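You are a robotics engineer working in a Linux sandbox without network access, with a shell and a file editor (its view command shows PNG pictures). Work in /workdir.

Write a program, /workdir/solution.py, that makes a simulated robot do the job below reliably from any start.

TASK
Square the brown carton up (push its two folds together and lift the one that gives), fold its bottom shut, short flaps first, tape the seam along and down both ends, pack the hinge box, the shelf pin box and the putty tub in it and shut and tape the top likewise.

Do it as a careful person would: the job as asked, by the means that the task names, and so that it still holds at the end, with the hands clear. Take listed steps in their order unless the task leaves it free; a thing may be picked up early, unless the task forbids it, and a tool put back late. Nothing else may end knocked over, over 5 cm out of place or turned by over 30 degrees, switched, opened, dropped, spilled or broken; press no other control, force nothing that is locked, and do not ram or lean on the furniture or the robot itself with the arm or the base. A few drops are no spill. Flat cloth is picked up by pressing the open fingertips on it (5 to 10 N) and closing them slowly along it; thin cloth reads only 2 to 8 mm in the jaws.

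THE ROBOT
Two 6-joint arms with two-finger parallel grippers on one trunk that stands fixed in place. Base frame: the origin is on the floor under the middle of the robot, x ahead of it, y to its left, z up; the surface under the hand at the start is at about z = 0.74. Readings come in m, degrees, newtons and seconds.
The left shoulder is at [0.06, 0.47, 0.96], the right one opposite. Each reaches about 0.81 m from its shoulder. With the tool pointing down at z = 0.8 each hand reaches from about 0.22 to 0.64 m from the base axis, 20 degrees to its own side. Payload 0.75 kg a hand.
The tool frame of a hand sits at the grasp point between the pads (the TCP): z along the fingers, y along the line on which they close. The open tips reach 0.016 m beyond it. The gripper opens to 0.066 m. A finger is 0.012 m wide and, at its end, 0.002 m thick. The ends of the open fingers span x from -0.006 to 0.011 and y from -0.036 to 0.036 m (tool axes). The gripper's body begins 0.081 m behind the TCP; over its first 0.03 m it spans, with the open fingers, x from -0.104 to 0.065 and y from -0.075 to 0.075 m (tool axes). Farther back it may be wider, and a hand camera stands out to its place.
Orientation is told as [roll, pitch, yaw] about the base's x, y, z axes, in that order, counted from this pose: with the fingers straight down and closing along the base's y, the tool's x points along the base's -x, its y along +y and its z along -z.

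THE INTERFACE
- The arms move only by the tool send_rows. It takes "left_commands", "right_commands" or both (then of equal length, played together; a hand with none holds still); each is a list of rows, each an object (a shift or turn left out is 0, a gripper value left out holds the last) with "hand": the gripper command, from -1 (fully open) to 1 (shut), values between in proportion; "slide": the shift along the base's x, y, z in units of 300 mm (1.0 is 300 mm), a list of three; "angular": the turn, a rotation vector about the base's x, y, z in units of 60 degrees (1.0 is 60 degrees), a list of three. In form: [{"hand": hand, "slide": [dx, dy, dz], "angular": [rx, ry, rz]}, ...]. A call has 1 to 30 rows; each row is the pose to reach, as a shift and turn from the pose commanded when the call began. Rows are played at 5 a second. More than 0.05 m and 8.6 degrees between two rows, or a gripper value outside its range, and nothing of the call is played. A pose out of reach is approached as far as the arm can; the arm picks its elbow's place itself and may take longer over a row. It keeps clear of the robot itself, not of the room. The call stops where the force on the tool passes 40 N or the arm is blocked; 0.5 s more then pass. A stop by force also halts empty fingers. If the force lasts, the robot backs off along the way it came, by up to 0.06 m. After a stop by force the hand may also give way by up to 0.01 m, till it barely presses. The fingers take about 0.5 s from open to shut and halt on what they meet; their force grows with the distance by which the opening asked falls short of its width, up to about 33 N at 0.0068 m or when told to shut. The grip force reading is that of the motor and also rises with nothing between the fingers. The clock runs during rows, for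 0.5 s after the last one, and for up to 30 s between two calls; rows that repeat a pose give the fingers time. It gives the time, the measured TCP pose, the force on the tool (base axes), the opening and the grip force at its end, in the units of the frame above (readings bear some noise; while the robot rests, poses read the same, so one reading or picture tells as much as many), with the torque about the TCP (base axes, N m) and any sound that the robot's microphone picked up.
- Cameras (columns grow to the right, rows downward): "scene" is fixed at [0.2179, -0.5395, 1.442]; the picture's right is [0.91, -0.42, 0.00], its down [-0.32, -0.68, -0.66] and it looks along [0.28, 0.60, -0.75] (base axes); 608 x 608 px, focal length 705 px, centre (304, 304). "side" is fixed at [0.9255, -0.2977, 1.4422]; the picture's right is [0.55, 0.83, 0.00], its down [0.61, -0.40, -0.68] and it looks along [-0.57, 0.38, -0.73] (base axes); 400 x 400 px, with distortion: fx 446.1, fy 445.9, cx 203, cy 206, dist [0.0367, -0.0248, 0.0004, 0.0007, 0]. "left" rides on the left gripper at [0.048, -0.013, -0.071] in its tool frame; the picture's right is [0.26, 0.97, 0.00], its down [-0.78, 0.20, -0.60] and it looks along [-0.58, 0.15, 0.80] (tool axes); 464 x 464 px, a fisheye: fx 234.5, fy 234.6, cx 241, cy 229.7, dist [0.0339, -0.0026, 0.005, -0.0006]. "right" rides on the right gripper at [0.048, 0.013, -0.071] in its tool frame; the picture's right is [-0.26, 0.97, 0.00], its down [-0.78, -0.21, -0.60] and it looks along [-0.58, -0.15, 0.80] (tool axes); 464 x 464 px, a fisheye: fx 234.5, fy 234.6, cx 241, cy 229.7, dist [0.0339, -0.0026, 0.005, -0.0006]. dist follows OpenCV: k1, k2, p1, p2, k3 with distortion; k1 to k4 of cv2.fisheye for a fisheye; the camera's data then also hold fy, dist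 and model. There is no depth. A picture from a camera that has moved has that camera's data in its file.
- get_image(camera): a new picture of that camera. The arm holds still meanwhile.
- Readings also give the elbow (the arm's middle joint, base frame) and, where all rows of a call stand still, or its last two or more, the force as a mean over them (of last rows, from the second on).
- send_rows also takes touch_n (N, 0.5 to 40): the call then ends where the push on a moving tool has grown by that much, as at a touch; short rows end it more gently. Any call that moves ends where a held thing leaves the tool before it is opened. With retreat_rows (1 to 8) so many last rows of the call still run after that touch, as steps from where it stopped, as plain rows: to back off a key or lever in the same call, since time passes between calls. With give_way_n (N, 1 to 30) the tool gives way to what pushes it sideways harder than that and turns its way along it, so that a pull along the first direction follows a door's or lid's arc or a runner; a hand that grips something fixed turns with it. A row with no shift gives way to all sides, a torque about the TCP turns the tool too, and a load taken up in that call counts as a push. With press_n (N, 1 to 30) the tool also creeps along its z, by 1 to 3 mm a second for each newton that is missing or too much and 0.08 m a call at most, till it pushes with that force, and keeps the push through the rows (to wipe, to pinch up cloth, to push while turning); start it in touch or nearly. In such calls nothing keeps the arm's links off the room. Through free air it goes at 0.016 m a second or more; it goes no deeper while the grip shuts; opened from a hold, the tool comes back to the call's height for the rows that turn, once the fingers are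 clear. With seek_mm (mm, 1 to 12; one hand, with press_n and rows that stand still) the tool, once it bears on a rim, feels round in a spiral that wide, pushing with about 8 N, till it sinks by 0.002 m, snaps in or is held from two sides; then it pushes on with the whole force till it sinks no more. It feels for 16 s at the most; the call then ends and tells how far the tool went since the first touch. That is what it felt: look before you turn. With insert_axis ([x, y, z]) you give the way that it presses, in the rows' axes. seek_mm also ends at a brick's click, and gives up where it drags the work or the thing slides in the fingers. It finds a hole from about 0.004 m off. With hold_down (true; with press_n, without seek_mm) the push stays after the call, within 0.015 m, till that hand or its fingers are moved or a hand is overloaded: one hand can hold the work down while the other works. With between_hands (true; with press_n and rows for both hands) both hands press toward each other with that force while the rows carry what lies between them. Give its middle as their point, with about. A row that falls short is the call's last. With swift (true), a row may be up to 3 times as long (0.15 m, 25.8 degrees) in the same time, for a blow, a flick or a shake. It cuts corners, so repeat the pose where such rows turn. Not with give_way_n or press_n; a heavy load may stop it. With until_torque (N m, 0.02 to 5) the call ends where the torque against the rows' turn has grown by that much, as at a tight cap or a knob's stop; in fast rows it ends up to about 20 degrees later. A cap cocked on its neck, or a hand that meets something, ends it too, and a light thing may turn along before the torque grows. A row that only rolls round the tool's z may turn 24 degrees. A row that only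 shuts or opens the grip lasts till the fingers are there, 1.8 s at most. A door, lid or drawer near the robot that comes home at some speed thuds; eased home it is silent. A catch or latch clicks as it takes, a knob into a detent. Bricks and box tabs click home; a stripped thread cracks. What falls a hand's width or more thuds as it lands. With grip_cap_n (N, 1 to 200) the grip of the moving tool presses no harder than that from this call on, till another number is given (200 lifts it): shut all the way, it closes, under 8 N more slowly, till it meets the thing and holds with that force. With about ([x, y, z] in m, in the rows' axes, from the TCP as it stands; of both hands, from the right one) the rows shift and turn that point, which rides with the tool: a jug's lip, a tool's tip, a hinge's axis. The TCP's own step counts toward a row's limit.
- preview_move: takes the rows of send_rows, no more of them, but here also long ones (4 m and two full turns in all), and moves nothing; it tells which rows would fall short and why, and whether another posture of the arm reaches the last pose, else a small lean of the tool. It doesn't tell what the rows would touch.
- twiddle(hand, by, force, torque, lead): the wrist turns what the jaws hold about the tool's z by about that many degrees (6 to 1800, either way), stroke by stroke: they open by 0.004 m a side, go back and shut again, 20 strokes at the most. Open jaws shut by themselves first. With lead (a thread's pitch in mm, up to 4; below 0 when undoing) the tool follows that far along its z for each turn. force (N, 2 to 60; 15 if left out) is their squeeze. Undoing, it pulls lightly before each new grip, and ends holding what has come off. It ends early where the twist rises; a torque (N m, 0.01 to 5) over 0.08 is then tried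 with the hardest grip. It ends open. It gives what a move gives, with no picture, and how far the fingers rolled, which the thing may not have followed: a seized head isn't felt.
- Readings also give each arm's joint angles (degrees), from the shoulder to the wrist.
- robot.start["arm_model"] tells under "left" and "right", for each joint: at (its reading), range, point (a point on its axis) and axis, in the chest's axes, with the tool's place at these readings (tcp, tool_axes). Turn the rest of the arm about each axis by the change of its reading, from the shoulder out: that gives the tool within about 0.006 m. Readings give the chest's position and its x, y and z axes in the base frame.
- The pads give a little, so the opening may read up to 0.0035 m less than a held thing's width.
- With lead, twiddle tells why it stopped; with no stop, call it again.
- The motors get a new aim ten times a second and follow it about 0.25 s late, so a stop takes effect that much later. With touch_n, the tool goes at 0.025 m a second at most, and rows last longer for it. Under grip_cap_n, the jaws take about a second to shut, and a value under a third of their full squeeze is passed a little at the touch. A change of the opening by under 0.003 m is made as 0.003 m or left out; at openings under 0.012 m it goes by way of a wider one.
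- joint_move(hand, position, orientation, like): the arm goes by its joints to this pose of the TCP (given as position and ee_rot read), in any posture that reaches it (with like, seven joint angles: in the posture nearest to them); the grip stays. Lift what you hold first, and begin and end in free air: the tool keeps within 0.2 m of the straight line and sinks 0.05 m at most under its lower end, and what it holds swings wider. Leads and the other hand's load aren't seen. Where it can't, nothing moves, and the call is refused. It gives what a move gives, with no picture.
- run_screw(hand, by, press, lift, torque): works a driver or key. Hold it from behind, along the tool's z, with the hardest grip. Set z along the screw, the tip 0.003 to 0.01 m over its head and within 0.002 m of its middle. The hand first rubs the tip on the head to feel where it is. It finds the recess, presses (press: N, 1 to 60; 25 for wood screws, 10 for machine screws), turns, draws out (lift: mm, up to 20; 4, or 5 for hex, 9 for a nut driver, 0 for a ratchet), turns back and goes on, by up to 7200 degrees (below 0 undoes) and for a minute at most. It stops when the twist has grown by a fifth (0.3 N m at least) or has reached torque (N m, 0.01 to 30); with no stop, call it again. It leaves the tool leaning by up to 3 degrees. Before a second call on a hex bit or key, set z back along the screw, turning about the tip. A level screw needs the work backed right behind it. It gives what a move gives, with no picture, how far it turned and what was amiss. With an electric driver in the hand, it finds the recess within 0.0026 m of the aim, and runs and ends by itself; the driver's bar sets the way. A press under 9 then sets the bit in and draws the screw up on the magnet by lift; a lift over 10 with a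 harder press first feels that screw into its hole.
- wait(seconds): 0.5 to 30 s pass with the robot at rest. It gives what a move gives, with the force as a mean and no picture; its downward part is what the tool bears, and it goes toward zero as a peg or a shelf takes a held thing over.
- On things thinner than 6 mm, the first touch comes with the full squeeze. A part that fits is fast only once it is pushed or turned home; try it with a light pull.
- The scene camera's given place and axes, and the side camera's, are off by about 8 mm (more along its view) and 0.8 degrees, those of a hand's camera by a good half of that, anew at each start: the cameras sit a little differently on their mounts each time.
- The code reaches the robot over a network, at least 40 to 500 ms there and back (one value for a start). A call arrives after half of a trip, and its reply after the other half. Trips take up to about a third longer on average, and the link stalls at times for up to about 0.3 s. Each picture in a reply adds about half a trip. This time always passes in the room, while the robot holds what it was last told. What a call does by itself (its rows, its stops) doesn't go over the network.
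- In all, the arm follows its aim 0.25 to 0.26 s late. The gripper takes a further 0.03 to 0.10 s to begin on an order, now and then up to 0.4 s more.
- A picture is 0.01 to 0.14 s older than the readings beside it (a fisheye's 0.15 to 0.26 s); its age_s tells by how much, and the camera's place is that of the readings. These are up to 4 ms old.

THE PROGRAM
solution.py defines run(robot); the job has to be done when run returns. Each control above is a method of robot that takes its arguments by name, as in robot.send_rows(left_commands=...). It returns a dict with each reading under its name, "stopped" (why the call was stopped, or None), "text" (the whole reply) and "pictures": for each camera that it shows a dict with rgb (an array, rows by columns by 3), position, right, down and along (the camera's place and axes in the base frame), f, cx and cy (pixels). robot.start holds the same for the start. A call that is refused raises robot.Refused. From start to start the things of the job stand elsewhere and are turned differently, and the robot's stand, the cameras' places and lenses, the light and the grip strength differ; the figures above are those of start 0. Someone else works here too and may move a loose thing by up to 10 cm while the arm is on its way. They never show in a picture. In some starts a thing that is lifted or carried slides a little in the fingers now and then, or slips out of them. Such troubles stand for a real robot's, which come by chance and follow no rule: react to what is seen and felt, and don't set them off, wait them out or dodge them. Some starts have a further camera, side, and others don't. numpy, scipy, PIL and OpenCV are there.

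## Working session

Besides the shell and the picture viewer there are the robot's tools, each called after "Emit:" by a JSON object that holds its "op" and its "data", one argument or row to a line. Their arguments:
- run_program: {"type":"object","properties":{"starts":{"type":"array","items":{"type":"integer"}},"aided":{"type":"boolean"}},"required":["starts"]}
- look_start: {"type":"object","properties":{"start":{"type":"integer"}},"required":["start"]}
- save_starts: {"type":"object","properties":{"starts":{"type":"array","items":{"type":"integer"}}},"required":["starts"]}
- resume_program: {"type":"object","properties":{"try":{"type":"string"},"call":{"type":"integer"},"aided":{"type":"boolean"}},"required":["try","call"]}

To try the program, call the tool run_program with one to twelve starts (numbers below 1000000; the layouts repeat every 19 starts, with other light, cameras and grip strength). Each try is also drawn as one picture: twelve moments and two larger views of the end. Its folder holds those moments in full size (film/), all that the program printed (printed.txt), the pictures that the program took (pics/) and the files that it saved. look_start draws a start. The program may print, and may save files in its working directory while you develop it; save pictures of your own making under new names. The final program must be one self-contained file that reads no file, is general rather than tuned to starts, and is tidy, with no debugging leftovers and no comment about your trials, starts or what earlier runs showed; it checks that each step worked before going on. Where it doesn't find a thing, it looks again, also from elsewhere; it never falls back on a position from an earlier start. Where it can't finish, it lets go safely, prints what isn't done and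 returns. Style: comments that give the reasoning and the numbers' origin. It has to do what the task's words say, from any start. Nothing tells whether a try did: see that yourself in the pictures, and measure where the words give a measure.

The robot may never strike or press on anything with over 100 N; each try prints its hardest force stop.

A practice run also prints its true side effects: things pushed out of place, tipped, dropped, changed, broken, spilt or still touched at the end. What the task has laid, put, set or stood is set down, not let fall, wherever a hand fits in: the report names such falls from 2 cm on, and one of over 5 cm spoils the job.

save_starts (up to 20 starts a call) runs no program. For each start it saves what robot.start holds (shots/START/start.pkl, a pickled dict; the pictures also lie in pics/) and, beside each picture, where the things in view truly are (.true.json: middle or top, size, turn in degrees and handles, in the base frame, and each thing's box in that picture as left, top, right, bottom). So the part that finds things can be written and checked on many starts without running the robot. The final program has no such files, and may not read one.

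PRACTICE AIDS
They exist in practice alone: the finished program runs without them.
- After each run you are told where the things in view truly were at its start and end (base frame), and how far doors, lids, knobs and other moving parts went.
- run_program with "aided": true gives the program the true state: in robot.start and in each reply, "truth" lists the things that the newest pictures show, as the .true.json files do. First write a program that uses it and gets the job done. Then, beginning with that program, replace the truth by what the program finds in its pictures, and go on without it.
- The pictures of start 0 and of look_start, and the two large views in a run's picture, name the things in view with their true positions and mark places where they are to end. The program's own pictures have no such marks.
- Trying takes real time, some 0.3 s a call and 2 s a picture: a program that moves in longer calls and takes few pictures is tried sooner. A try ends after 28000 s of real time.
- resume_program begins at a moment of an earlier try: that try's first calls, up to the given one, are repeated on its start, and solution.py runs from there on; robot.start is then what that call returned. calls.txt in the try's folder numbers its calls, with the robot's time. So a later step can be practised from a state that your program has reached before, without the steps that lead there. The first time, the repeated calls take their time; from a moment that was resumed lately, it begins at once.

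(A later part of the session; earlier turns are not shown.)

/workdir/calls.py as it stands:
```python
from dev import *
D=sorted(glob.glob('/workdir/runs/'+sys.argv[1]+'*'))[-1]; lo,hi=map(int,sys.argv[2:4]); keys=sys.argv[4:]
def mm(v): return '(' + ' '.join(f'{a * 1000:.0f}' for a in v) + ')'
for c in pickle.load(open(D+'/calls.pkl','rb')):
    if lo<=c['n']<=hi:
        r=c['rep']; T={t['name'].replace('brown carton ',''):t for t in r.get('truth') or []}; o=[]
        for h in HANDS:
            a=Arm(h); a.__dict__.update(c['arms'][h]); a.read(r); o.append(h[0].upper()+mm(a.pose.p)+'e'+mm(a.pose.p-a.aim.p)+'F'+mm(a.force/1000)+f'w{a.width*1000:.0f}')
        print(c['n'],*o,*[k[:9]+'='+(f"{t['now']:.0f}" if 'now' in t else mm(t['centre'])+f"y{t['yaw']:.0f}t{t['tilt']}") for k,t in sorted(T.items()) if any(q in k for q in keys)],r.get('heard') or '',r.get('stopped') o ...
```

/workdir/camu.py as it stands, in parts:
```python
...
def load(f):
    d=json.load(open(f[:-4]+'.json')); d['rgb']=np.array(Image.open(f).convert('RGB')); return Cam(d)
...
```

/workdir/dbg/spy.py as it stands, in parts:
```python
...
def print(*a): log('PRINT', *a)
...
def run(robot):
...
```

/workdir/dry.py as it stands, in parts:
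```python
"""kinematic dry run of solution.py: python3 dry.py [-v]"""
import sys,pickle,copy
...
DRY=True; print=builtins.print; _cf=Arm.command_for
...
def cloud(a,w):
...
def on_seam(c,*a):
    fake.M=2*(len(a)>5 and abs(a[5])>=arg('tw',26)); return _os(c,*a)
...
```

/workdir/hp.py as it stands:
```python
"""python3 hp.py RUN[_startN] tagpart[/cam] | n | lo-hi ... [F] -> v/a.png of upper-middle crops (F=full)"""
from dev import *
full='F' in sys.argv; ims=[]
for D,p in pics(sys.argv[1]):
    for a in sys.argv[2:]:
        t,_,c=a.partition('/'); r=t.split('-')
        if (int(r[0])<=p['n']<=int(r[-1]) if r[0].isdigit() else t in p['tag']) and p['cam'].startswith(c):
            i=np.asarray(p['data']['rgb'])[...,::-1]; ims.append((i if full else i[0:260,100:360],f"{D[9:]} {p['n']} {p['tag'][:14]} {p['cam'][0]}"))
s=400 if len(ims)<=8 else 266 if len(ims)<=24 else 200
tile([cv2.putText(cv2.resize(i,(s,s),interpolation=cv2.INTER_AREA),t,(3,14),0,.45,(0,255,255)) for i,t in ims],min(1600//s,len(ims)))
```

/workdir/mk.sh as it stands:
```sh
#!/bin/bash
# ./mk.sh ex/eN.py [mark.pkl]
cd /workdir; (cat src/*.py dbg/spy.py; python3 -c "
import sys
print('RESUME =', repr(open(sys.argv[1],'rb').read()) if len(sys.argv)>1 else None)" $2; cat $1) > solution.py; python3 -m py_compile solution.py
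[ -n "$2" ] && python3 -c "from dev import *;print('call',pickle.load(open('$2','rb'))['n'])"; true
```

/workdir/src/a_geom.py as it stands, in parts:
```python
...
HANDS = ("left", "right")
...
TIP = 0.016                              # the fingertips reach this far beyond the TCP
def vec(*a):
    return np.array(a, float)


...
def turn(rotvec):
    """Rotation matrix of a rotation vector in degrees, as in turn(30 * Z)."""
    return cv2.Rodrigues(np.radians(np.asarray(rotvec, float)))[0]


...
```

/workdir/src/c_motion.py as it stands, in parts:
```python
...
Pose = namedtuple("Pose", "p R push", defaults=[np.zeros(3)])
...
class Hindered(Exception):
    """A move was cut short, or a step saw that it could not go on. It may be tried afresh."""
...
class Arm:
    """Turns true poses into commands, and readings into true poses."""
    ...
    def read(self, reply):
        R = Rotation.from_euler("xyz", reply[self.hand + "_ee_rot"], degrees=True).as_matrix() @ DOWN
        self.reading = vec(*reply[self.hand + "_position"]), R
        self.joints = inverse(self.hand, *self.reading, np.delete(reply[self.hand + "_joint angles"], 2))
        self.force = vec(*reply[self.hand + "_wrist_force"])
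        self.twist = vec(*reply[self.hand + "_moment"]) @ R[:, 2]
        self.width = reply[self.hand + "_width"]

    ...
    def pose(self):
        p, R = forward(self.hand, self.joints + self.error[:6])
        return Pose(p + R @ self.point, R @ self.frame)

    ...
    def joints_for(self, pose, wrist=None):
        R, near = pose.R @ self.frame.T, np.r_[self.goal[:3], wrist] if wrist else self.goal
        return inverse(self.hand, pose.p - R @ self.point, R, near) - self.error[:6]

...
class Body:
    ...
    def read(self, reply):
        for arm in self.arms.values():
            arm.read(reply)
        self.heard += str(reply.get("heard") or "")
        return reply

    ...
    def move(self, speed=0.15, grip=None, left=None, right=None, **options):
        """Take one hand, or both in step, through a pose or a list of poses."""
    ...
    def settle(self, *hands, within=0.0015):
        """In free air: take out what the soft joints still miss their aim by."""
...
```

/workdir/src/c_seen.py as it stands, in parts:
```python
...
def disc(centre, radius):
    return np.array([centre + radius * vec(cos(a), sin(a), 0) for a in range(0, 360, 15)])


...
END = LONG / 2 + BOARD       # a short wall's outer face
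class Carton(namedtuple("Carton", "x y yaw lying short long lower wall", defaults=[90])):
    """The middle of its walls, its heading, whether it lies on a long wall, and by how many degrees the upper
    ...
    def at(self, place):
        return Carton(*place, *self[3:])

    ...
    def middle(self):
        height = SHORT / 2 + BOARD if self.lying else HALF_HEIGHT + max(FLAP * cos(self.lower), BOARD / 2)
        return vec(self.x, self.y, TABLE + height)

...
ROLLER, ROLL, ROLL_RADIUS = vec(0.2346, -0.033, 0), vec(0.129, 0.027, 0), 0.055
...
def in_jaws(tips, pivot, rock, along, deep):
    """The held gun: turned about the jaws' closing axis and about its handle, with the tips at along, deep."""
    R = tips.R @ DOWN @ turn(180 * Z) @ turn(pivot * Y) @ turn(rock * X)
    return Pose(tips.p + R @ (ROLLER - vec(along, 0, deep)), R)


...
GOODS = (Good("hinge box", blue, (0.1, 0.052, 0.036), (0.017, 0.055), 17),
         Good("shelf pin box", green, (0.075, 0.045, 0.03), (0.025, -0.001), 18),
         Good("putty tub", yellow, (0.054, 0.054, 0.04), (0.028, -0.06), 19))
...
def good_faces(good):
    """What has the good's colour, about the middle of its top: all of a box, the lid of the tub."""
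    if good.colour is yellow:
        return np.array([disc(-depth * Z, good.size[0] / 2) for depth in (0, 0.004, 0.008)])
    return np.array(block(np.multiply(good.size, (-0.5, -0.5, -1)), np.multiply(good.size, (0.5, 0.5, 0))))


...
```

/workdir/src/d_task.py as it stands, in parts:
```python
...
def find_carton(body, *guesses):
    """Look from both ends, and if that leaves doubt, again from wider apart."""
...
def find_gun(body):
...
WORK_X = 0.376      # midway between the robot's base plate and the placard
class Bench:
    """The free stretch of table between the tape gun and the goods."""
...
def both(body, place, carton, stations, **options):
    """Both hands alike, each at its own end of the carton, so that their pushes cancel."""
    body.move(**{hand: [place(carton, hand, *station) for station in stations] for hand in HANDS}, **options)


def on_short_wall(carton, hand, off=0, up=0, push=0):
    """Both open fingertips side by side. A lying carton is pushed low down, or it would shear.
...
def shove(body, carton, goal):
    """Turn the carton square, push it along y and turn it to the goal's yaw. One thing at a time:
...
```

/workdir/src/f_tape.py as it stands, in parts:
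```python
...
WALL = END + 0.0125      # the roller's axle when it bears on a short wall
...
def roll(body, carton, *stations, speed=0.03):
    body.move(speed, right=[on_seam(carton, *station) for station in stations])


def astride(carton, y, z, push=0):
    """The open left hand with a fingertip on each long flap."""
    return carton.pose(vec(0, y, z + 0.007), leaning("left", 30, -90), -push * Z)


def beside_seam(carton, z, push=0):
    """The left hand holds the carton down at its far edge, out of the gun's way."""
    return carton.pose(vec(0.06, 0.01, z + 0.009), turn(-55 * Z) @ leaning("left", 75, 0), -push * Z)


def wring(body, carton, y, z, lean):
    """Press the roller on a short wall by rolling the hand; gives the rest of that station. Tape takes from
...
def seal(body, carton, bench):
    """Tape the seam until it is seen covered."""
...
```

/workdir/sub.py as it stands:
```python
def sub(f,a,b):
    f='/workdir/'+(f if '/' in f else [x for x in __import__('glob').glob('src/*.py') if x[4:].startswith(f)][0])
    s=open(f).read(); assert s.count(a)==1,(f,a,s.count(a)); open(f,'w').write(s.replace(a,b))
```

```bash
cd /workdir; cat > dsum.py <<'E'
"""python3 dsum.py REGEX 'args1' 'args2' ... : worst dry-run figures among calls matching REGEX"""
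import sys,re,subprocess
from concurrent.futures import ThreadPoolExecutor
def one(a):
    w={}
    o=subprocess.run('python3 dry.py '+a,shell=True,capture_output=True,text=True)
    for l in o.stdout.splitlines():
        m=re.match(r'<(\d+)> (\S+) (.*)',l)
        if m and re.search(sys.argv[1],m[2]):
            for it in m[3].split(', '):
                k,v=it.rsplit(' ',1)
                if k in('Rgun/carton','Rgun/table') or ('lim' in k and float(v)>=5): continue
                if float(v)<w.get(k,(9e9,))[0]: w[k]=(float(v),m[2].split('<')[0],m[1])
    return a+' | '+', '.join(f'{k} {v:.0f}@{s[:9]}{s[s.index(":"):]}' for k,(v,s,n) in w.items())+o.stderr[-300:]
for r in ThreadPoolExecutor(4).map(one,sys.argv[2:]): print(r)
E
nproc; time python3 dsum.py 'seal|tape|gun|wring' 'piv=4' 'piv=-14' 'piv=4 g=-3' 'piv=4 g=23 gx=.47' 'piv=2 tx=.40 ty=.01' 'piv=2 tx=.41 ty=-.02' 'piv=2 tx=.376 ty=.03' 'piv=2 tx=.35 ty=-.02' 'piv=2 tx=.33 ty=0' 'piv=-10 tx=.35 ty=0' 'piv=2 tx=.43 ty=-.03' 'piv=2 tx=.35 ty=.05'
```

```text
2
piv=4 | R q6 6@lift_off::7, R -step -25@lift_off::7, R lim5 4@leave_gun:4
piv=-14 | R lim6 -1@lay_gun_d:11
piv=4 g=-3 | R q6 6@lift_off::7, R -step -25@lift_off::7, R lim5 4@leave_gun:4
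piv=4 g=23 gx=.47 | R lim6 3@seal:8:8, R q6 6@lift_off::7, R -step -25@lift_off::7, R lim5 4@leave_gun:4
piv=2 tx=.40 ty=.01 | L elbow 23@tape:11:11, L lim2 -8@tape:12:12, hands:finger 3@tape:14:14, R elbow 23@tape:14:14, R lim2 -5@tape_down:6, R lim7 -0@wring:6:6, R -step -25@lay_gun_d:9
piv=2 tx=.41 ty=-.02 | L elbow 23@tape:11:11, L lim2 -8@tape:12:12, hands:finger 3@tape:14:14, R elbow 23@tape:14:14, R lim2 -5@tape_down:6, R lim7 -0@wring:6:6, R -step -25@lay_gun_d:9
piv=2 tx=.376 ty=.03 | R elbow 23@tape_down:2, R lim7 4@wring:6:6, R q6 9@lift_off::7
piv=2 tx=.35 ty=-.02 | L elbow 23@tape:11:11, L lim2 -8@tape:12:12, hands:finger 3@tape:14:14, R elbow 23@tape:14:14, R lim2 -5@tape_down:6, R lim7 -0@wring:6:6, R -step -25@lay_gun_d:9
piv=2 tx=.33 ty=0 | L elbow 23@tape:11:11, L lim2 -8@tape:12:12, hands:finger 3@tape:14:14, R elbow 23@tape:14:14, R lim2 -5@tape_down:6, R lim7 -0@wring:6:6, R -step -25@lay_gun_d:9
piv=-10 tx=.35 ty=0 | L elbow 23@tape:11:11, L lim2 -8@tape:12:12, hands:finger 3@tape:14:14, R elbow 23@tape:14:14, R lim2 -5@tape_down:6, hands:fore 1@tape_down:6, R lim7 0@wring:6:6, R lim6 1@lay_gun_d:11
piv=2 tx=.43 ty=-.03 | L elbow 23@tape:11:11, L lim2 -8@tape:12:12, hands:finger 3@tape:14:14, R elbow 23@tape:14:14, R lim2 -5@tape_down:6, R lim7 -0@wring:6:6, R -step -25@lay_gun_d:9
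piv=2 tx=.35 ty=.05 | L elbow 23@tape:11:11, L lim2 -8@tape:12:12, hands:finger 3@tape:14:14, R elbow 23@tape:14:14, R lim2 -5@tape_down:6, R lim7 -0@wring:6:6, R -step -25@lay_gun_d:9
real	0m38.086s
user	1m14.859s
sys	0m0.584s
```

```bash
cd /workdir; cat > t22.py <<'E'
import sys; sys.argv=sys.argv[:1]+sys.argv[1:]
src=open('dry.py').read().split("if __name__=='__main__':")[0]; exec(src)
a=Arm('right'); L=Arm('left')
def setp(piv,along):
    T=Pose(TIP*Z,np.eye(3)); g=in_jaws(T,piv,0,along,-.025); a.point,a.frame=g.p,g.R
ST=[(-.19,.03),(-.145,-.056,2),(-WALL,-.056,2,5,0,28),(-.1,.045),(0,.012,10),(.108,.012,14),(.11,.025,20),(.135,.025,55),(WALL,-.01,55,0,0,-28),(WALL,-.056,55,0,0,-28),(WALL,-.056,36,0,0,-16),(.137,.04,45),(.137,.075,45)]
def test(c):
    bad=set()
    for piv,al in (-8,.04),(3,.035):
        setp(piv,al)
        for i,s in enumerate(ST):
            a.goal=a.joints_for(on_seam(c,*s),(-90,-50,0)); q=a.goal
            if q[2]<38: bad.add('E' if i<12 else 'e')
            if abs(q[5])>171: bad.add('7')
            if i in (9,):
                P=np.concatenate(list(cloud(a,.022).values()))
                if np.maximum(P[:,0]-.17,P[:,2]-.83).min()<.005: bad.add('B')
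            if i in (0,1):
                P=np.concatenate(list(cloud(a,.022).values()))
                if np.maximum(.61+(P[:,2]-.74)*.3-P[:,0],np.maximum(abs(P[:,1])-.26,P[:,2]-1.02)).min()<.005: bad.add('P')
    for p in astride(c,0,.07),astride(c,0,0),beside_seam(c,0),beside_seam(c,.04):
        if L.joints_for(p,(0,60,0))[2]<38: bad.add('L')
    return ''.join(sorted(bad)) or '.'
a.goal=L.goal=np.zeros(6)
for lower in 0,90:
  print('lower',lower)
  for x in (.44,.42,.40,.38,.36,.34,.32):
    print(x,' | '.join(''.join(f'{test(Carton(x,y,yaw,False,90,90,lower)):4}' for y in (-.06,-.04,-.02,0,.02,.04,.06)) for yaw in (40,47)))
E
python3 t22.py
```

```text
lower 0
0.44 .   .   .   e   Ee  Ee  Ee   | L   .   .   .   .   e   Ee  
0.42 .   .   .   .   Ee  Ee  Ee   | .   .   .   .   .   e   Ee  
0.4 .   .   .   .   Ee  Ee  Ee   | .   .   .   .   .   .   Ee  
0.38 .   .   .   .   Ee  Ee  Ee   | .   .   .   .   .   .   Ee  
0.36 .   .   .   .   Ee  Ee  Ee   | .   .   .   .   .   .   Ee  
0.34 .   .   .   .   Ee  Ee  Ee   | .   .   .   .   .   .   Ee  
0.32 .   .   .   .   Ee  Ee  Ee   | .   .   .   .   .   e   Ee  
lower 90
0.44 .   .   .   .   E   Ee  Ee   | P   P   P   P   P   P   EP  
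0.42 .   .   .   .   E   Ee  Ee   | .   .   .   .   .   .   E   
0.4 .   .   .   .   E   Ee  Ee   | .   .   .   .   .   .   E   
0.38 .   .   .   .   E   Ee  Ee   | .   .   .   .   .   .   E   
0.36 .   .   .   .   E   Ee  Ee   | .   .   .   .   .   .   E   
0.34 .   .   .   .   E   Ee  Ee   | .   .   .   .   .   .   E   
0.32 .   .   .   .   E   Ee  Ee   | .   .   .   .   .   .   E   
```

```bash
cd /workdir
python3 - <<'E'
from sub import sub
sub('d_','''    @property
    def for_taping(self):
        """Turned by 40 degrees, the whole seam is within the right arm's reach."""
        return vec(WORK_X, np.clip(self.right_edge + 0.172, -0.018, 0.01), 40)

''','')
sub('f_','''WALL = END + 0.0125 ''','''FOR_TAPING = vec(WORK_X, -0.012, 44)      # turned so, the whole seam is within the right arm's reach
WALL = END + 0.0125 ''')
sub('f_','bench.for_taping, (0.022, 0.018, 4)','FOR_TAPING, (0.045, 0.022, 4)')
sub('d_','''    both(body, on_short_wall, carton, [(0,), (0, 0, 5)], speed=0.04)
    body.move(0.08, **{hand: [on_short_wall(step, hand, 0, 0, 5) for step in way] for hand in HANDS})
    both(body, on_short_wall, goal, [(0,), (0.012,)], speed=0.05)''','''    both(body, on_short_wall, carton, [(0,)], speed=0.04)
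    # Loosely: a squeeze would tilt it onto one end, and it would swing about that instead of its middle.
    body.move(0.08, **{hand: [on_short_wall(step, hand) for step in way] for hand in HANDS})
    both(body, on_short_wall, goal, [(0, 0, 5), (0,), (0.012,)], speed=0.05)''')
E
sed -i "s/^if arg('tx',0): Bench.for_taping.*//" dry.py
cat > ex/g4.py <<'E'
def main(b):
    c = M['c'] if DRY else find_carton(b, M['c'])
    bench = Bench.__new__(Bench); bench.gun = find_gun(b); bench.left_edge = .27
    for goal in (c.x, .04, 0), (c.x, -.012, 44), (c.x, -.012, 44):
        g = c.at(goal)._replace(x=c.x); shove(b, c, g); c = c.at(find_carton(b, g)[:3])
    seal(b, c, bench)
E
./mk.sh ex/g4.py runs/054_start5/mark_126.pkl; python3 dsum.py . ''
```

```text
call 126
 | R elbow 23@shove:11:11, R lim6 3@lay_gun_d:11, R lim5 4@leave_gun:4
```

Emit:
{"op": "resume_program", "data": {
  "try": "054_start5",
  "call": 126,
  "aided": true
}}

```text
start 5: the program ran to its end; ended at 738 s after 215 calls; force stops 0; side effects: none; picture: runs/063_start5/film.png
truly, at the start (base frame, m): hinge box middle [0.45, 0.321, 0.77], turned -87.0 degrees; brown carton inside top [0.395, -0.131, 0.818], turned 87.0 degrees; shelf pin box middle [0.361, 0.31, 0.767], turned -79.0 degrees; putty tub middle [0.276, 0.3, 0.772], turned -83.0 degrees; returns board middle [0.365, 0.311, 0.746], turned -83.0 degrees; brown carton left top flap middle [0.263, -0.158, 0.748], turned to 0.0 degrees (shut 90.0, open 0.0); brown carton front top flap middle [0.262, -0.123, 0.742], turned to 0.0 degrees (shut 90.0, open 0.0); brown carton right wall middle [0.361, 0.057, 0.744], turned to 2.0 degrees (shut 90.0, open 0.0); brown carton left wall middle [0.348, -0.163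, 0.748], turned to 2.0 degrees (shut 90.0, open 0.0); brown carton right top flap middle [0.276, 0.062, 0.744], turned to -0.0 degrees (shut 90.0, open 0.0); brown carton back top flap middle [0.27, 0.027, 0.751], turned to 0.0 degrees (shut 90.0, open 0.0); brown carton back wall middle [0.359, 0.022, 0.751], turned to 178.0 degrees (shut 90.0, open 0.0); brown carton back bottom flap middle [0.448, 0.016, 0.751], turned to 0.0 degrees (shut 90.0, open 0.0); brown carton left bottom flap middle [0.433, -0.168, 0.748], turned to 0.0 degrees (shut 90.0, open 0.0); brown carton front bottom flap middle [0.439, -0.133, 0.742], turned to 0.0 degrees (shut 90.0, open 0.0); red tape gun middle [0.438, -0.333, 0.769], turned 5.0 degrees
truly, at the end (base frame, m): brown carton middle [0.461, 0.051, 0.866], turned 135.0 degrees; hinge box middle [0.45, 0.321, 0.77], turned -87.0 degrees; brown carton inside top [0.407, -0.004, 0.911], turned 135.0 degrees; shelf pin box middle [0.361, 0.31, 0.767], turned -79.0 degrees; putty tub middle [0.276, 0.3, 0.772], turned -83.0 degrees; brown carton right bottom flap middle [0.354, 0.048, 0.913], turned to 89.7 degrees (shut 90.0, open 0.0); brown carton right wall middle [0.327, 0.075, 0.866], turned to 89.9 degrees (shut 90.0, open 0.0); brown carton left bottom flap middle [0.459, -0.056, 0.913], turned to 89.7 degrees (shut 90.0, open 0.0); brown carton left wall middle [0.486, -0.082, 0.866], turned to 89.9 degrees (shut 90.0, open 0.0); brown carton front bottom flap middle [0.434, 0.024, 0.917], turned to 89.9 degrees (shut 90.0, open 0.0); brown carton back bottom flap middle [0.379, -0.031, 0.917], turned to 89.8 degrees (shut 90.0, open 0.0); brown carton right top flap middle [0.327, 0.075, 0.782], turned to -0.0 degrees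 (shut 90.0, open 0.0); red tape gun middle [0.429, -0.333, 0.769], turned 5.0 degrees; brown carton left top flap middle [0.486, -0.082, 0.782], turned to 0.0 degrees (shut 90.0, open 0.0); brown carton back wall middle [0.352, -0.058, 0.866], turned to 90.1 degrees (shut 90.0, open 0.0); returns board middle [0.365, 0.311, 0.746], turned -83.0 degrees
truly, parts that move: brown carton left top flap turns from 90 (shut) to 0 (open) degrees: 0 at the start, 0 to 0 on the way, 0 at the end; brown carton front top flap turns from 90 (shut) to 0 (open) degrees: 0 at the start, -0.2 to 0.5 on the way, 0.1 at the end; brown carton right wall turns from 90 (shut) to 0 (open) degrees: 2 at the start, 2 to 90 on the way, 89.9 at the end; brown carton left wall turns from 90 (shut) to 0 (open) degrees: 2 at the start, 2 to 90 on the way, 89.9 at the end; brown carton right top flap turns from 90 (shut) to 0 (open) degrees: -0 at the start, -0 to -0 on the way, -0 at the end; brown carton back top flap turns from 90 (shut) to 0 (open) degrees: 0 at the start, 0 to 1.2 on the way, 1.1 at the end; brown carton back wall turns from 90 (shut) to 0 (open) degrees: 178 at the start, 90 to 178 on the way, 90.1 at the end; brown carton back bottom flap turns from 90 (shut) to 0 (open) degrees: 0 at the start, 0 to 90.3 on the way, 89.8 at the end
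[341] BARE []
```

```bash
cd /workdir; cut -c1-150 runs/063_start5/log.txt | grep -v 'find_gun'
```

```text
[130] main:1 (387 -7) 40  s85 l50 w90 err(-2 1 -0) q0.75 BB=49 FB=50 LB=87 RB=87
[142] main:4 (383 40) -0  s85 l50 w90 err(-2 1 -1) q0.73 BB=49 FB=50 LB=87 RB=87
[152] main:4 (383 -11) 44  s85 l50 w90 err(-2 1 -1) q0.73 BB=49 FB=50 LB=87 RB=87
[164] main:4 (400 4) 44  s85 l50 w90 err(-2 2 -1) q0.78 BB=49 FB=50 LB=87 RB=87
[171] take_gun:5 (581 -370) 4 q0.76 err(-2 0 -0)
[181]     tape:2 gun moved (1 -2 -14) q0.59 err(-2 -7 -1)
[187]   roll (-145 -56) (0 -145 -59) 1 slip (2 -5 -1) jaw(-3 -4 -0)(44 -5 -24) M-16 head7 tilt1 
[188]   roll (-126 -56) (-5 -127 -68) 3 slip (-1 -8 -2) jaw(-7 -4 0)(43 -4 -25) M39 head11 tilt-1 
[189]   roll (-126 -56) (-3 -128 -69) 2 slip (2 -33 -9) jaw(-8 -4 8)(41 -3 -26) M81 head11 tilt0 
[190]   roll (-126 -56) (2 -126 -69) 2 slip (7 -42 -13) jaw(-4 -3 12)(41 -4 -25) M91 head6 tilt1 
[191]   roll (-126 -56) (3 -125 -69) 1 slip (10 -50 -17) jaw(-0 -3 15)(41 -5 -24) M92 head2 tilt1 
[192]   roll (-126 -56) (1 -126 -69) 1 slip (7 -58 -22) jaw(-3 -3 17)(40 -5 -25) M112 head4 tilt1 
[193]   roll (-126 8) (3 -127 -7) 1 slip (8 -60 -23) jaw(-4 -3 18)(40 -4 -24) M103 head5 tilt1 rip, rip
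[194]   roll (-100 45) (13 -98 27) -1 slip (14 -3 -9) jaw(1 -1 0)(37 -7 -24) M-6 head2 tilt3 
[196]     tape_up_first_end:5 gun moved (8 -2 -12) q0.53 err(-1 -7 2)
[197]   roll (-100 20) (-1 -103 12) 0 slip (-1 -9 -2) jaw(-1 -1 1)(36 -5 -24) M-13 head4 tilt0 
[200]   roll (-104 12) (-0 -114 8) 0 slip (1 -6 -2) jaw(0 -1 -0)(36 -6 -24) M-0 head3 tilt1 rip
[201]   roll (-70 12) (-9 -125 -12) 8 slip (-1 -22 -3) jaw(-2 -1 4)(35 -5 -25) M68 head3 tilt-2 rip
[205]   roll (0 12) (2 -126 -9) 21 slip (9 -34 -2) jaw(-0 1 8)(32 -5 -25) M74 head1 tilt-0 
[206]   roll (108 12) (5 -14 11) 30 slip (4 -58 6) jaw(-1 -0 15)(29 -4 -26) M35 head3 tilt-1 rip, rip, rip
[207]   roll (138 -10) (7 61 10) 61 slip (-0 -14 0) jaw(-1 -1 1)(27 -2 -26) M62 head2 tilt-2 rip, rip
[212]   roll (126 -10) (14 14 11) 66 slip (2 -26 17) jaw(-0 -1 7)(27 -1 -25) M58 head-0 tilt-3 rip rip
[213]   roll (126 -10) (13 10 11) 67 slip (2 -14 0) jaw(0 -0 1)(27 -1 -25) M-17 head-1 tilt-3 
[214]   roll (126 -10) (12 6 10) 68 slip (3 -12 -4) jaw(1 -0 -0)(26 -2 -25) M-44 head-1 tilt-3 
[215]   roll (126 -10) (12 -2 25) 73 slip (2 -12 -2) jaw(1 -1 0)(26 -1 -26) M-34 head-1 tilt-3 
[216]   roll (126 -10) (14 -8 36) 77 slip (2 -12 -3) jaw(0 -0 -0)(26 -0 -26) M-35 head-0 tilt-4 snap
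[217]   roll (126 -10) (14 -13 49) 81 slip (2 -12 -3) jaw(1 -0 -0)(26 -0 -26) M-35 head-1 tilt-4 
[218]   roll (126 -10) (15 -16 63) 85 slip (1 -12 -2) jaw(1 -1 -0)(26 0 -26) M-34 head-1 tilt-4 
[219]   roll (126 -30) (15 -19 53) 86 slip (3 -13 -0) jaw(1 -0 0)(26 0 -25) M-39 head-1 tilt-3 
[220]   roll (126 -56) (15 -18 27) 86 slip (2 -13 -0) jaw(1 -0 0)(26 0 -25) M-41 head-1 tilt-3 
[221]   roll (126 -56) (13 -46 9) 70 slip (2 -11 -4) jaw(0 -0 -0)(26 -2 -26) M2 head0 tilt-2 
[222]   roll (137 -56) (14 7 11) 69 slip (1 -52 42) jaw(-1 -1 17)(23 -0 -26) M113 head2 tilt-1 rip, rip
[225]   roll (-170 75) (8 -230 59) -1 slip (16 -5 -13) jaw(3 2 -0)(26 -7 -24) M-9 head-1 tilt4 snap
[230]     lay_gun_down:10 gun moved (21 -1 -19) q0.56 err(6 -3 -6)
[239] seal:13 (359 45) 46  s90 l85 w90 err(-3 1 -0) q0.81 
[243] BARE [12, 13, 14, 15, 16]
[254] shift:13 (389 16) 42  s90 l70 w90 err(-3 2 -0) q0.74 
[265] shift:13 (402 1) 44  s90 l65 w90 err(-2 1 -1) q0.73 
[272] take_gun:5 (572 -372) 3 q0.76 err(-3 1 0)
[281]     tape:2 gun moved (1 -2 -13) q0.54 err(-2 -5 -0)
[286]   roll (-145 -56) (-2 -140 -60) 1 slip (0 -4 -1) jaw(-4 -4 -0)(43 -5 -25) M-10 head8 tilt0 
[288]   roll (-126 -56) (-2 -126 -66) 4 slip (1 -6 -1) jaw(-6 -4 0)(43 -5 -26) M43 head9 tilt-0 
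[289]   roll (-126 -56) (4 -126 -68) 2 slip (7 -32 -9) jaw(-2 -3 9)(41 -6 -25) M82 head4 tilt1 
[290]   roll (-126 -56) (1 -126 -68) 2 slip (6 -41 -13) jaw(-4 -3 12)(41 -4 -26) M94 head6 tilt1 
[291]   roll (-126 -56) (2 -125 -69) 1 slip (7 -50 -17) jaw(-3 -3 15)(40 -5 -25) M96 head4 tilt1 
[292]   roll (-126 -56) (3 -127 -69) 1 slip (8 -58 -22) jaw(-3 -3 17)(39 -4 -25) M112 head3 tilt1 
[293]   roll (-126 8) (3 -125 -7) 1 slip (6 -59 -23) jaw(-5 -3 17)(39 -3 -26) M101 head6 tilt1 rip, rip
[294]   roll (-100 45) (18 -95 25) 0 slip (19 -4 -10) jaw(1 0 1)(36 -6 -24) M-8 head2 tilt4 rip
[296]     tape_up_first_end:5 gun moved (9 -3 -16) q0.51 err(-1 -7 3)
[297]   roll (-100 20) (1 -100 12) 0 slip (2 -8 -1) jaw(-1 0 1)(36 -5 -25) M-14 head4 tilt1 
[301]   roll (-104 12) (5 -102 12) -1 slip (7 -6 -1) jaw(5 1 -0)(37 -8 -23) M-32 head-2 tilt2 
[302]   roll (-70 12) (-1 -72 12) -1 slip (0 -6 -1) jaw(-1 -0 -0)(36 -6 -25) M-17 head3 tilt1 rip
[306]   roll (0 12) (1 -8 11) 11 slip (-1 -6 -1) jaw(1 -1 -0)(35 -6 -25) M13 head1 tilt-0 rip, rip
[307]   roll (108 12) (1 95 11) 15 slip (-4 -8 -1) jaw(-1 -1 0)(34 -5 -26) M27 head3 tilt-1 rip, rip, rip
[308]   roll (138 -10) (-0 140 -18) 54 slip (-3 -7 0) jaw(1 -1 0)(31 -4 -26) M-33 head1 tilt-3 
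[313]   roll (126 -10) (1 126 -21) 52 slip (-6 -1 -6) jaw(1 -2 -2)(31 -3 -25) M-71 head-0 tilt-3 
[314]   roll (126 -10) (3 127 -24) 51 slip (-5 19 -31) jaw(2 -2 -11)(29 -4 -25) M-104 head-0 tilt-2 rip
[315]   roll (126 -10) (1 127 -25) 52 slip (-5 24 -40) jaw(3 -2 -14)(29 -4 -25) M-103 head-0 tilt-2 
[316]   roll (126 -10) (1 128 -24) 52 slip (-7 28 -46) jaw(3 -2 -17)(28 -5 -25) M-129 head-0 tilt-2 
[317]   roll (126 -30) (1 126 -35) 54 slip (-6 25 -47) jaw(3 -2 -16)(28 -5 -25) M-110 head-0 tilt-1 
[318]   roll (126 -56) (2 126 -60) 54 slip (-5 25 -48) jaw(3 -1 -16)(28 -5 -25) M-105 head0 tilt-1 rip
[319]   roll (126 -56) (0 129 -66) 38 slip (-5 37 -36) jaw(3 -2 -16)(29 -6 -25) M-73 head1 tilt-1 
[320]   roll (137 -56) (8 182 -89) 30 slip (7 33 -26) jaw(0 3 -14)(30 -6 -26) M-24 head4 tilt-0 
[323]   roll (-170 75) (20 -165 65) -3 slip (24 0 -7) jaw(0 6 -2)(31 -6 -24) M-10 head2 tilt7 snap
[328]     lay_gun_down:10 gun moved (19 1 -43) q0.46 err(8 -0 -27)
[337] seal:13 (404 -3) 44  s90 l80 w90 err(-2 1 -1) q0.75 
[341] BARE []
```

```bash
cd /workdir
python3 calls.py 063 196 201 | cut -d' ' -f1,9-; python3 calls.py 063 316 323| cut -d' ' -f1,9-; python3 hp.py 063_start5 339-341 >/dev/null
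```

```text
197 R(469 -65 934)e(-3 2 -6)F(4 4 -5)w22  
198 R(470 -67 933)e(-2 -1 -7)F(4 4 -6)w22  
199 R(472 -68 938)e(1 -1 -1)F(5 4 -4)w22  
200 R(478 -75 930)e(4 -6 -2)F(-0 -2 -1)w22 rip 
201 R(470 -76 911)e(19 -31 -21)F(8 2 -6)w23 rip 
316 R(340 74 942)e(-6 5 -23)F(-4 6 -4)w26  
317 R(339 73 933)e(-7 4 -12)F(-4 4 -2)w26  
318 R(339 73 907)e(-7 4 -12)F(-4 5 -1)w26 rip 
319 R(344 66 890)e(-12 9 -13)F(-4 13 -3)w26  
320 R(302 102 857)e(-7 1 -7)F(-1 -8 -3)w25  
321 R(303 106 975)e(-5 5 -18)F(-0 3 -7)w25 snap 
322 R(514 -115 989)e(-0 -3 -6)F(-5 -4 -5)w22  
323 R(520 -122 991)e(-1 -2 -4)F(-5 -3 -4)w22  
```

View /workdir/v/a.png

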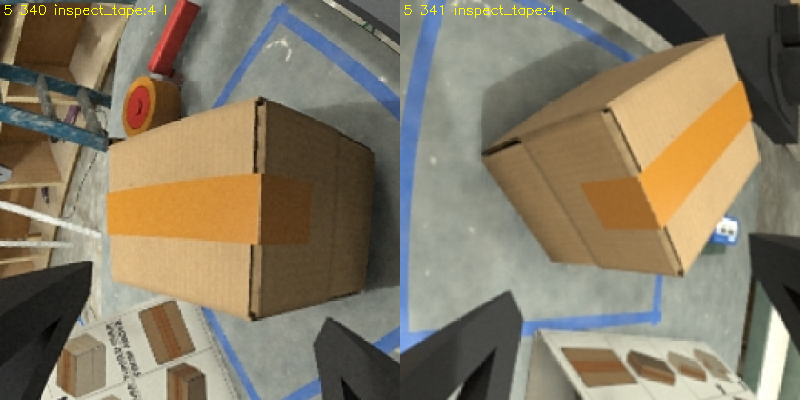

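```bash
cd /workdir; python3 - <<'E'
from sub import sub
sub('f_','''    body.move(speed, right=[on_seam(carton, *station) for station in stations])
''','''    body.move(speed, right=[on_seam(carton, *station) for station in stations])
    if np.linalg.norm(body.right.pose.p - body.right.aim.p) > 0.04:      # pressing, it trails by up to 0.03 m
        raise Hindered("the tape gun's roller is caught")
''')
sub('f_','''    roll(body, carton, (-0.1, 0.02))
    body.settle("right", within=0.003)
    roll(body, carton, (-0.1, 0.012), (-0.104, 0.012, 0, 0, 8))
    roll(body, carton, (-0.07, 0.012, 0, 0, 8))
''','''    roll(body, carton, (-0.1, 0.025))
    body.settle("right", within=0.003)
    # The first stroke begins so near the edge that the roller may drop off it; the second is safe.
    for start, end in (-0.101, -0.084), (-0.089, -0.065):
        roll(body, carton, (start, 0.03), (start, 0.012), (start, 0.012, 0, 0, 8), (end, 0.012, 0, 0, 8))
''')
sub('f_','(0.108, 0.012, 14, 0, 8)','(0.115, 0.012, 14, 0, 8)')
sub('f_','''    roll(body, carton, (0.11, 0.012, 20), (0.11, 0.025, 20), (0.135, 0.025, 55), (0.138, -0.01, 55), speed=0.05)
    body.settle("right", within=0.003)
    pressing = wring(body, carton, WALL, -0.01, 55)
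    for z in -.03, -.056:
        roll(body, carton, (WALL, z, *pressing), speed=0.02)
    roll(body, carton, (WALL, -0.056, 36, *pressing[1:]))
    roll(body, carton, (WALL, -0.056, 45, -3), (0.137, -0.056, 45), speed=0.05)
''','''    roll(body, carton, (0.115, 0.012, 20), (0.115, 0.025, 20), (0.138, 0.025, 55), (0.14, -0.004, 55), speed=0.05)
    body.settle("right", within=0.003)
    lean, ahead, _, twist = wring(body, carton, WALL, -0.004, 55)
    roll(body, carton, (WALL, -0.054, lean, ahead, 0, twist), speed=0.02)
    # A little higher up, or the roll would come to rest on the carton's edge first.
    roll(body, carton, (WALL, -0.04, 32, ahead, 0, twist))
    roll(body, carton, (WALL, -0.04, 45, 0, 0, twist / 2), (0.137, -0.04, 45, 0, 0, twist / 3), speed=0.05)
''')
sub('f_','for _ in range(4):\n        carton, gun','for _ in range(5):\n        carton, gun')
E
cut -c1-150 runs/054_start4/log.txt | head -30; python3 calls.py 054_start4 30 56 'left wall' | cut -c1-150
```

```text
[22] flat (379 -43) 0 lying s0 l0 w2 err(-1 2 0) (-1 -0 0 3 0 -1) (1 0 -0 -2 -0 0)
[25] find_gun:3 (539 -310) 16 q0.79 err(2 3 -0)
[28] find_good:3 hinge box (349 355 788) q0.90 err(-3 -1 0)
[31] find_good:3 shelf pin box (436 388 770) q0.89 err(-0 0 -12)
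[34] find_good:3 putty tub (513 420 792) q0.80 err(-2 1 0)
[38] square_up:2 (378 -43) 0 lying s0 l0 w0 err(-2 2 0) q0.85 W=2
[48] MOVED hinge box (352 356 770) (350 361 770) t 0 reach_folds:12<push_open:5
[55] MOVED returns board (431 386 746) (431 401 746) t 0 push_open:7<square_up:5
[55] MOVED hinge box (350 361 770) (348 379 770) t 0 push_open:7<square_up:5
[55] MOVED shelf pin box (436 388 767) (435 401 767) t 0 push_open:7<square_up:5
[55] MOVED putty tub (515 419 772) (517 425 772) t 0 push_open:7<square_up:5
[57] MOVED returns board (431 401 746) (429 407 746) t 0 push_open:12<square_up:5
[57] MOVED hinge box (348 379 770) (346 389 770) t 0 push_open:12<square_up:5
[57] MOVED shelf pin box (435 401 767) (434 407 767) t 0 push_open:12<square_up:5
[67] square_up:6 (370 47) 2 lying s0 l0 w1 err(-2 2 0) q0.88 W=2
[72] MOVED hinge box (346 389 770) (352 386 770) t 0 reach_folds:7<push_open:5
[72] STOP reach_folds:7<push_open:5 stopped in row 6 (left hand): the force on the tool passed its limit at 55 N (the readings are from 
[72] PRINT Backing off: stopped in row 6 (left hand): the force on the tool passed its limit at 55 N (the readings are from after the stop); the comma
[78] square_up:6 (370 47) 2 lying s0 l0 w1 err(-2 2 -0) q0.89 W=2
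[83] MOVED hinge box (352 386 770) (359 383 769) t 0 reach_folds:7<push_open:5
[83] STOP reach_folds:7<push_open:5 stopped in row 6 (left hand): the force on the tool passed its limit at 70 N (the readings are from 
[83] PRINT Backing off: stopped in row 6 (left hand): the force on the tool passed its limit at 70 N (the readings are from after the stop); the comma
[89] square_up:6 (369 46) 2 lying s0 l0 w1 err(-2 1 -0) q0.89 W=2
[94] MOVED hinge box (359 383 769) (366 380 770) t 0 reach_folds:7<push_open:5
[94] STOP reach_folds:7<push_open:5 stopped in row 6 (left hand): the force on the tool passed its limit at 65 N (the readings are from 
[94] PRINT Backing off: stopped in row 6 (left hand): the force on the tool passed its limit at 65 N (the readings are from after the stop); the comma
[100] square_up:6 (370 47) 2 lying s0 l0 w1 err(-2 3 0) q0.89 W=2
[105] MOVED hinge box (366 380 770) (374 377 770) t 0 reach_folds:7<push_open:5
[105] STOP reach_folds:7<push_open:5 stopped in row 6 (left hand): the force on the tool passed its limit at 54 N (the readings are from 
[105] PRINT Backing off: stopped in row 6 (left hand): the force on the tool passed its limit at 54 N (the readings are from after the stop); the comm
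30 L(400 360 1033)e(-0 0 3)F(0 -1 -2)w66 R(421 -319 1040)e(1 1 0)F(-4 -1 -2)w66 left wall=2  
32 L(400 360 1033)e(-0 0 3)F(-0 -0 -0)w66 R(421 -319 1040)e(1 1 0)F(-3 -2 -1)w66 left wall=2  
33 L(400 360 1033)e(-0 0 3)F(-0 -0 -2)w66 R(421 -319 1040)e(1 1 0)F(-2 -0 -1)w66 left wall=2  
35 L(390 148 1070)e(-0 1 -0)F(6 -4 2)w66 R(391 -235 1070)e(1 -2 0)F(6 2 1)w66 left wall=2  
36 L(389 148 1070)e(-1 1 -0)F(6 -3 3)w66 R(390 -234 1070)e(0 -1 0)F(6 2 1)w66 left wall=2  
39 L(379 274 813)e(2 -1 2)F(2 -1 2)w0 R(378 -171 814)e(-1 1 -1)F(0 0 2)w0 left wall=2  
40 L(379 274 813)e(3 -1 2)F(-0 -1 1)w0 R(378 -171 813)e(-1 0 -2)F(0 0 2)w0 left wall=2  
43 L(378 275 754)e(1 -0 3)F(0 -0 3)w0 R(378 -173 753)e(-1 -0 -2)F(-1 -0 2)w0 left wall=2  
44 L(378 274 752)e(2 -1 1)F(1 -1 5)w0 R(379 -172 753)e(0 0 -2)F(2 3 -4)w0 left wall=2  
45 L(377 274 751)e(0 -2 1)F(2 -2 6)w0 R(379 -174 754)e(-0 -1 -1)F(2 2 -3)w0 left wall=2  
46 L(377 274 751)e(0 -1 0)F(3 -3 7)w0 R(379 -173 755)e(-0 -1 -0)F(5 4 -4)w0 left wall=2  
47 L(378 270 746)e(1 -5 7)F(1 -4 17)w0 R(379 -173 742)e(0 -0 3)F(0 1 2)w0 left wall=2  
48 L(375 276 750)e(-1 0 -1)F(4 -2 -4)w0 R(378 -174 746)e(-1 -1 1)F(4 4 -4)w0 left wall=2  
49 L(375 274 751)e(-1 3 -1)F(-3 1 1)w0 R(378 -127 741)e(-0 -3 -2)F(5 4 -4)w0 left wall=2  
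50 L(375 274 751)e(-1 3 -0)F(-3 2 1)w0 R(378 -130 741)e(-1 2 -0)F(3 4 4)w0 left wall=2  
51 L(378 271 751)e(2 -0 0)F(-2 1 1)w0 R(378 -130 741)e(-1 2 -0)F(2 2 5)w0 left wall=2  
52 L(378 270 752)e(1 -1 1)F(-1 0 0)w0 R(378 -130 741)e(-1 2 -0)F(2 3 6)w0 left wall=2  
53 L(377 271 751)e(0 -0 0)F(-3 1 2)w0 R(378 -130 741)e(-1 2 -0)F(3 2 6)w0 left wall=2  
54 L(375 258 749)e(-1 0 -2)F(-4 2 1)w0 R(378 -130 741)e(-1 2 -0)F(2 3 4)w0 left wall=2  
55 L(357 220 753)e(-20 -38 2)F(-1 1 -1)w0 R(352 -84 752)e(-26 45 10)F(-2 -2 0)w0 left wall=2  
56 L(373 183 873)e(-3 -5 0)F(-2 2 -2)w0 R(375 -124 745)e(-4 8 1)F(5 3 -2)w0 left wall=2  
```

```bash
cd /workdir; cat > t23.py <<'E'
from dev import *
import json
for n in range(19):
    T={}
    for f in glob.glob(f'shots/{n}/pics/*.true.json'):
        d=json.load(open(f)); d=d if isinstance(d,list) else d.get('things',d)
        T.update({t['name'].replace('brown carton ',''):t for t in d})
    c=np.mean([T[k]['pivot'] for k in ('front top flap','front bottom flap')],0); yaw=T['inside']['yaw']-90; R=turn(yaw*Z)
    g=T['red tape gun']; G=turn(g['yaw']*Z); roll=vec(*g['centre'])+G@(ROLL-vec(.0931,.0176,0))
    P=(disc(roll,.055)-c)@R; near=P[abs(P[:,0])<.035]
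    pts=np.concatenate([(vec(*T[k.name]['centre'])+good_faces(k).reshape(-1,3)@turn(T[k.name]['yaw']*Z).T-c)@R for k in GOODS])
    print(n,f'c({c[0]:.3f} {c[1]:.3f}) {yaw:.0f} right {(-.11-P[:,1].max())*1000:.0f} at x {(-.11-near[:,1].max(initial=-.3))*1000:.0f}  left {(pts[:,1].min()-.26)*1000:.0f} at x {(pts[abs(pts[:,0])<.03,1].min(initial=.5)-.26)*1000:.0f}', 'gun',np.round(roll[:2],2),g['yaw'])
E
python3 t23.py
```

```text
0 c(0.380 -0.095) 0 right 55 at x 57  left 161 at x 177 gun [ 0.42 -0.31] 11.0
1 c(0.380 -0.045) 0 right 36 at x 44  left 117 at x 117 gun [ 0.43 -0.25] 7.0
2 c(0.380 -0.045) 0 right 36 at x 36  left 99 at x 120 gun [ 0.39 -0.25] 9.0Traceback (most recent call last):
  File "/workdir/t23.py", line 9, in <module>
    g=T['red tape gun']; G=turn(g['yaw']*Z); roll=vec(*g['centre'])+G@(ROLL-vec(.0931,.0176,0))
      ~^^^^^^^^^^^^^^^^
KeyError: 'red tape gun'
```

```bash
cd /workdir; sed -i "s/^    c=np.mean/    if not {'red tape gun','inside',*[k.name for k in GOODS]}<=set(T): continue\n    c=np.mean/" t23.py; python3 t23.py
```

```text
0 c(0.380 -0.095) 0 right 55 at x 57  left 161 at x 177 gun [ 0.42 -0.31] 11.0
1 c(0.380 -0.045) 0 right 36 at x 44  left 117 at x 117 gun [ 0.43 -0.25] 7.0
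2 c(0.380 -0.045) 0 right 36 at x 36  left 99 at x 120 gun [ 0.39 -0.25] 9.0
5 c(0.351 -0.128) -3 right 21 at x 190  left 136 at x 136 gun [ 0.47 -0.32] 5.0
6 c(0.380 -0.045) 0 right 50 at x 52  left 111 at x 120 gun [ 0.43 -0.26] 4.0
10 c(0.380 -0.045) 0 right 64 at x 80  left 129 at x 152 gun [ 0.45 -0.27] 21.0
11 c(0.380 -0.045) 0 right 78 at x 94  left 136 at x 153 gun [ 0.45 -0.29] 1.0
14 c(0.377 -0.053) 1 right 73 at x 80  left 122 at x 150 gun [ 0.44 -0.29] -1.0
17 c(0.380 -0.095) 0 right 39 at x 39  left 128 at x 128 gun [ 0.41 -0.3 ] 8.0
```

```bash
cd /workdir; python3 - <<'E'
from dev import *
def mm(v): return '(' + ' '.join(f'{a * 1000:.0f}' for a in v) + ')'
for D in sorted(glob.glob('runs/05[34]*')):
    o=[]
    for c in pickle.load(open(D+'/calls.pkl','rb')):
        w=c['where'].split('<')[0]
        if w in('reach_folds:10','push_open:7','push_open:9','push_open:12','push_open:13') and c['n']<75:
            s=w[-2:]+' '
            for h in HANDS:
                a=Arm(h); a.__dict__.update(c['arms'][h]); a.read(c['rep']); s+=mm(a.pose.p-a.aim.p)
            o.append(s)
    print(D[5:],*o)
E
```

```text
Traceback (most recent call last):
  File "<stdin>", line 5, in <module>
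FileNotFoundError: [Errno 2] No such file or directory: 'runs/053_start4/calls.pkl'
```

```bash
cd /workdir; python3 - <<'E'
from dev import *
def mm(v): return '(' + ' '.join(f'{a * 1000:.0f}' for a in v) + ')'
for D in sorted(glob.glob('runs/054*')):
    o=[]
    for c in pickle.load(open(D+'/calls.pkl','rb')):
        w=c['where'].split('<')[0]
        if w in('reach_folds:10','push_open:7','push_open:9','push_open:12','push_open:13') and c['n']<68:
            s=w[-2:]+' '
            for h in HANDS:
                a=Arm(h); a.__dict__.update(c['arms'][h]); a.read(c['rep']); s+=mm(a.pose.p-a.aim.p)
            o.append(s)
    print(D[5:],*o)
E
```

```text
054_start4 10 (1 -5 7)(0 -0 3) :7 (-20 -38 2)(-26 45 10) :9 (-3 -5 0)(-4 8 1) 12 (-3 -7 3)(2 4 5) 13 (-3 -1 -2)(0 4 7)
054_start5 10 (1 -1 3)(1 -2 2) :7 (-2 -3 -0)(4 2 1) :9 (-1 -1 1)(-0 2 -0) 12 (-1 -4 1)(-3 2 -0) 13 (1 -0 -0)(0 -1 -1)
054_start7 10 (-1 0 3)(-0 0 1) :7 (-0 -2 1)(1 2 1) :9 (-2 -1 0)(-3 2 -1) 12 (-0 -4 1)(-2 2 -0) 13 (-1 1 0)(1 0 -1)
054_start8 10 (1 1 3)(-1 -0 3) :7 (3 1 1)(0 2 1) :9 (-0 -2 3)(-3 2 -2) 12 (0 -3 1)(-2 -1 -0) 13 (0 -0 1)(-0 1 1)
```

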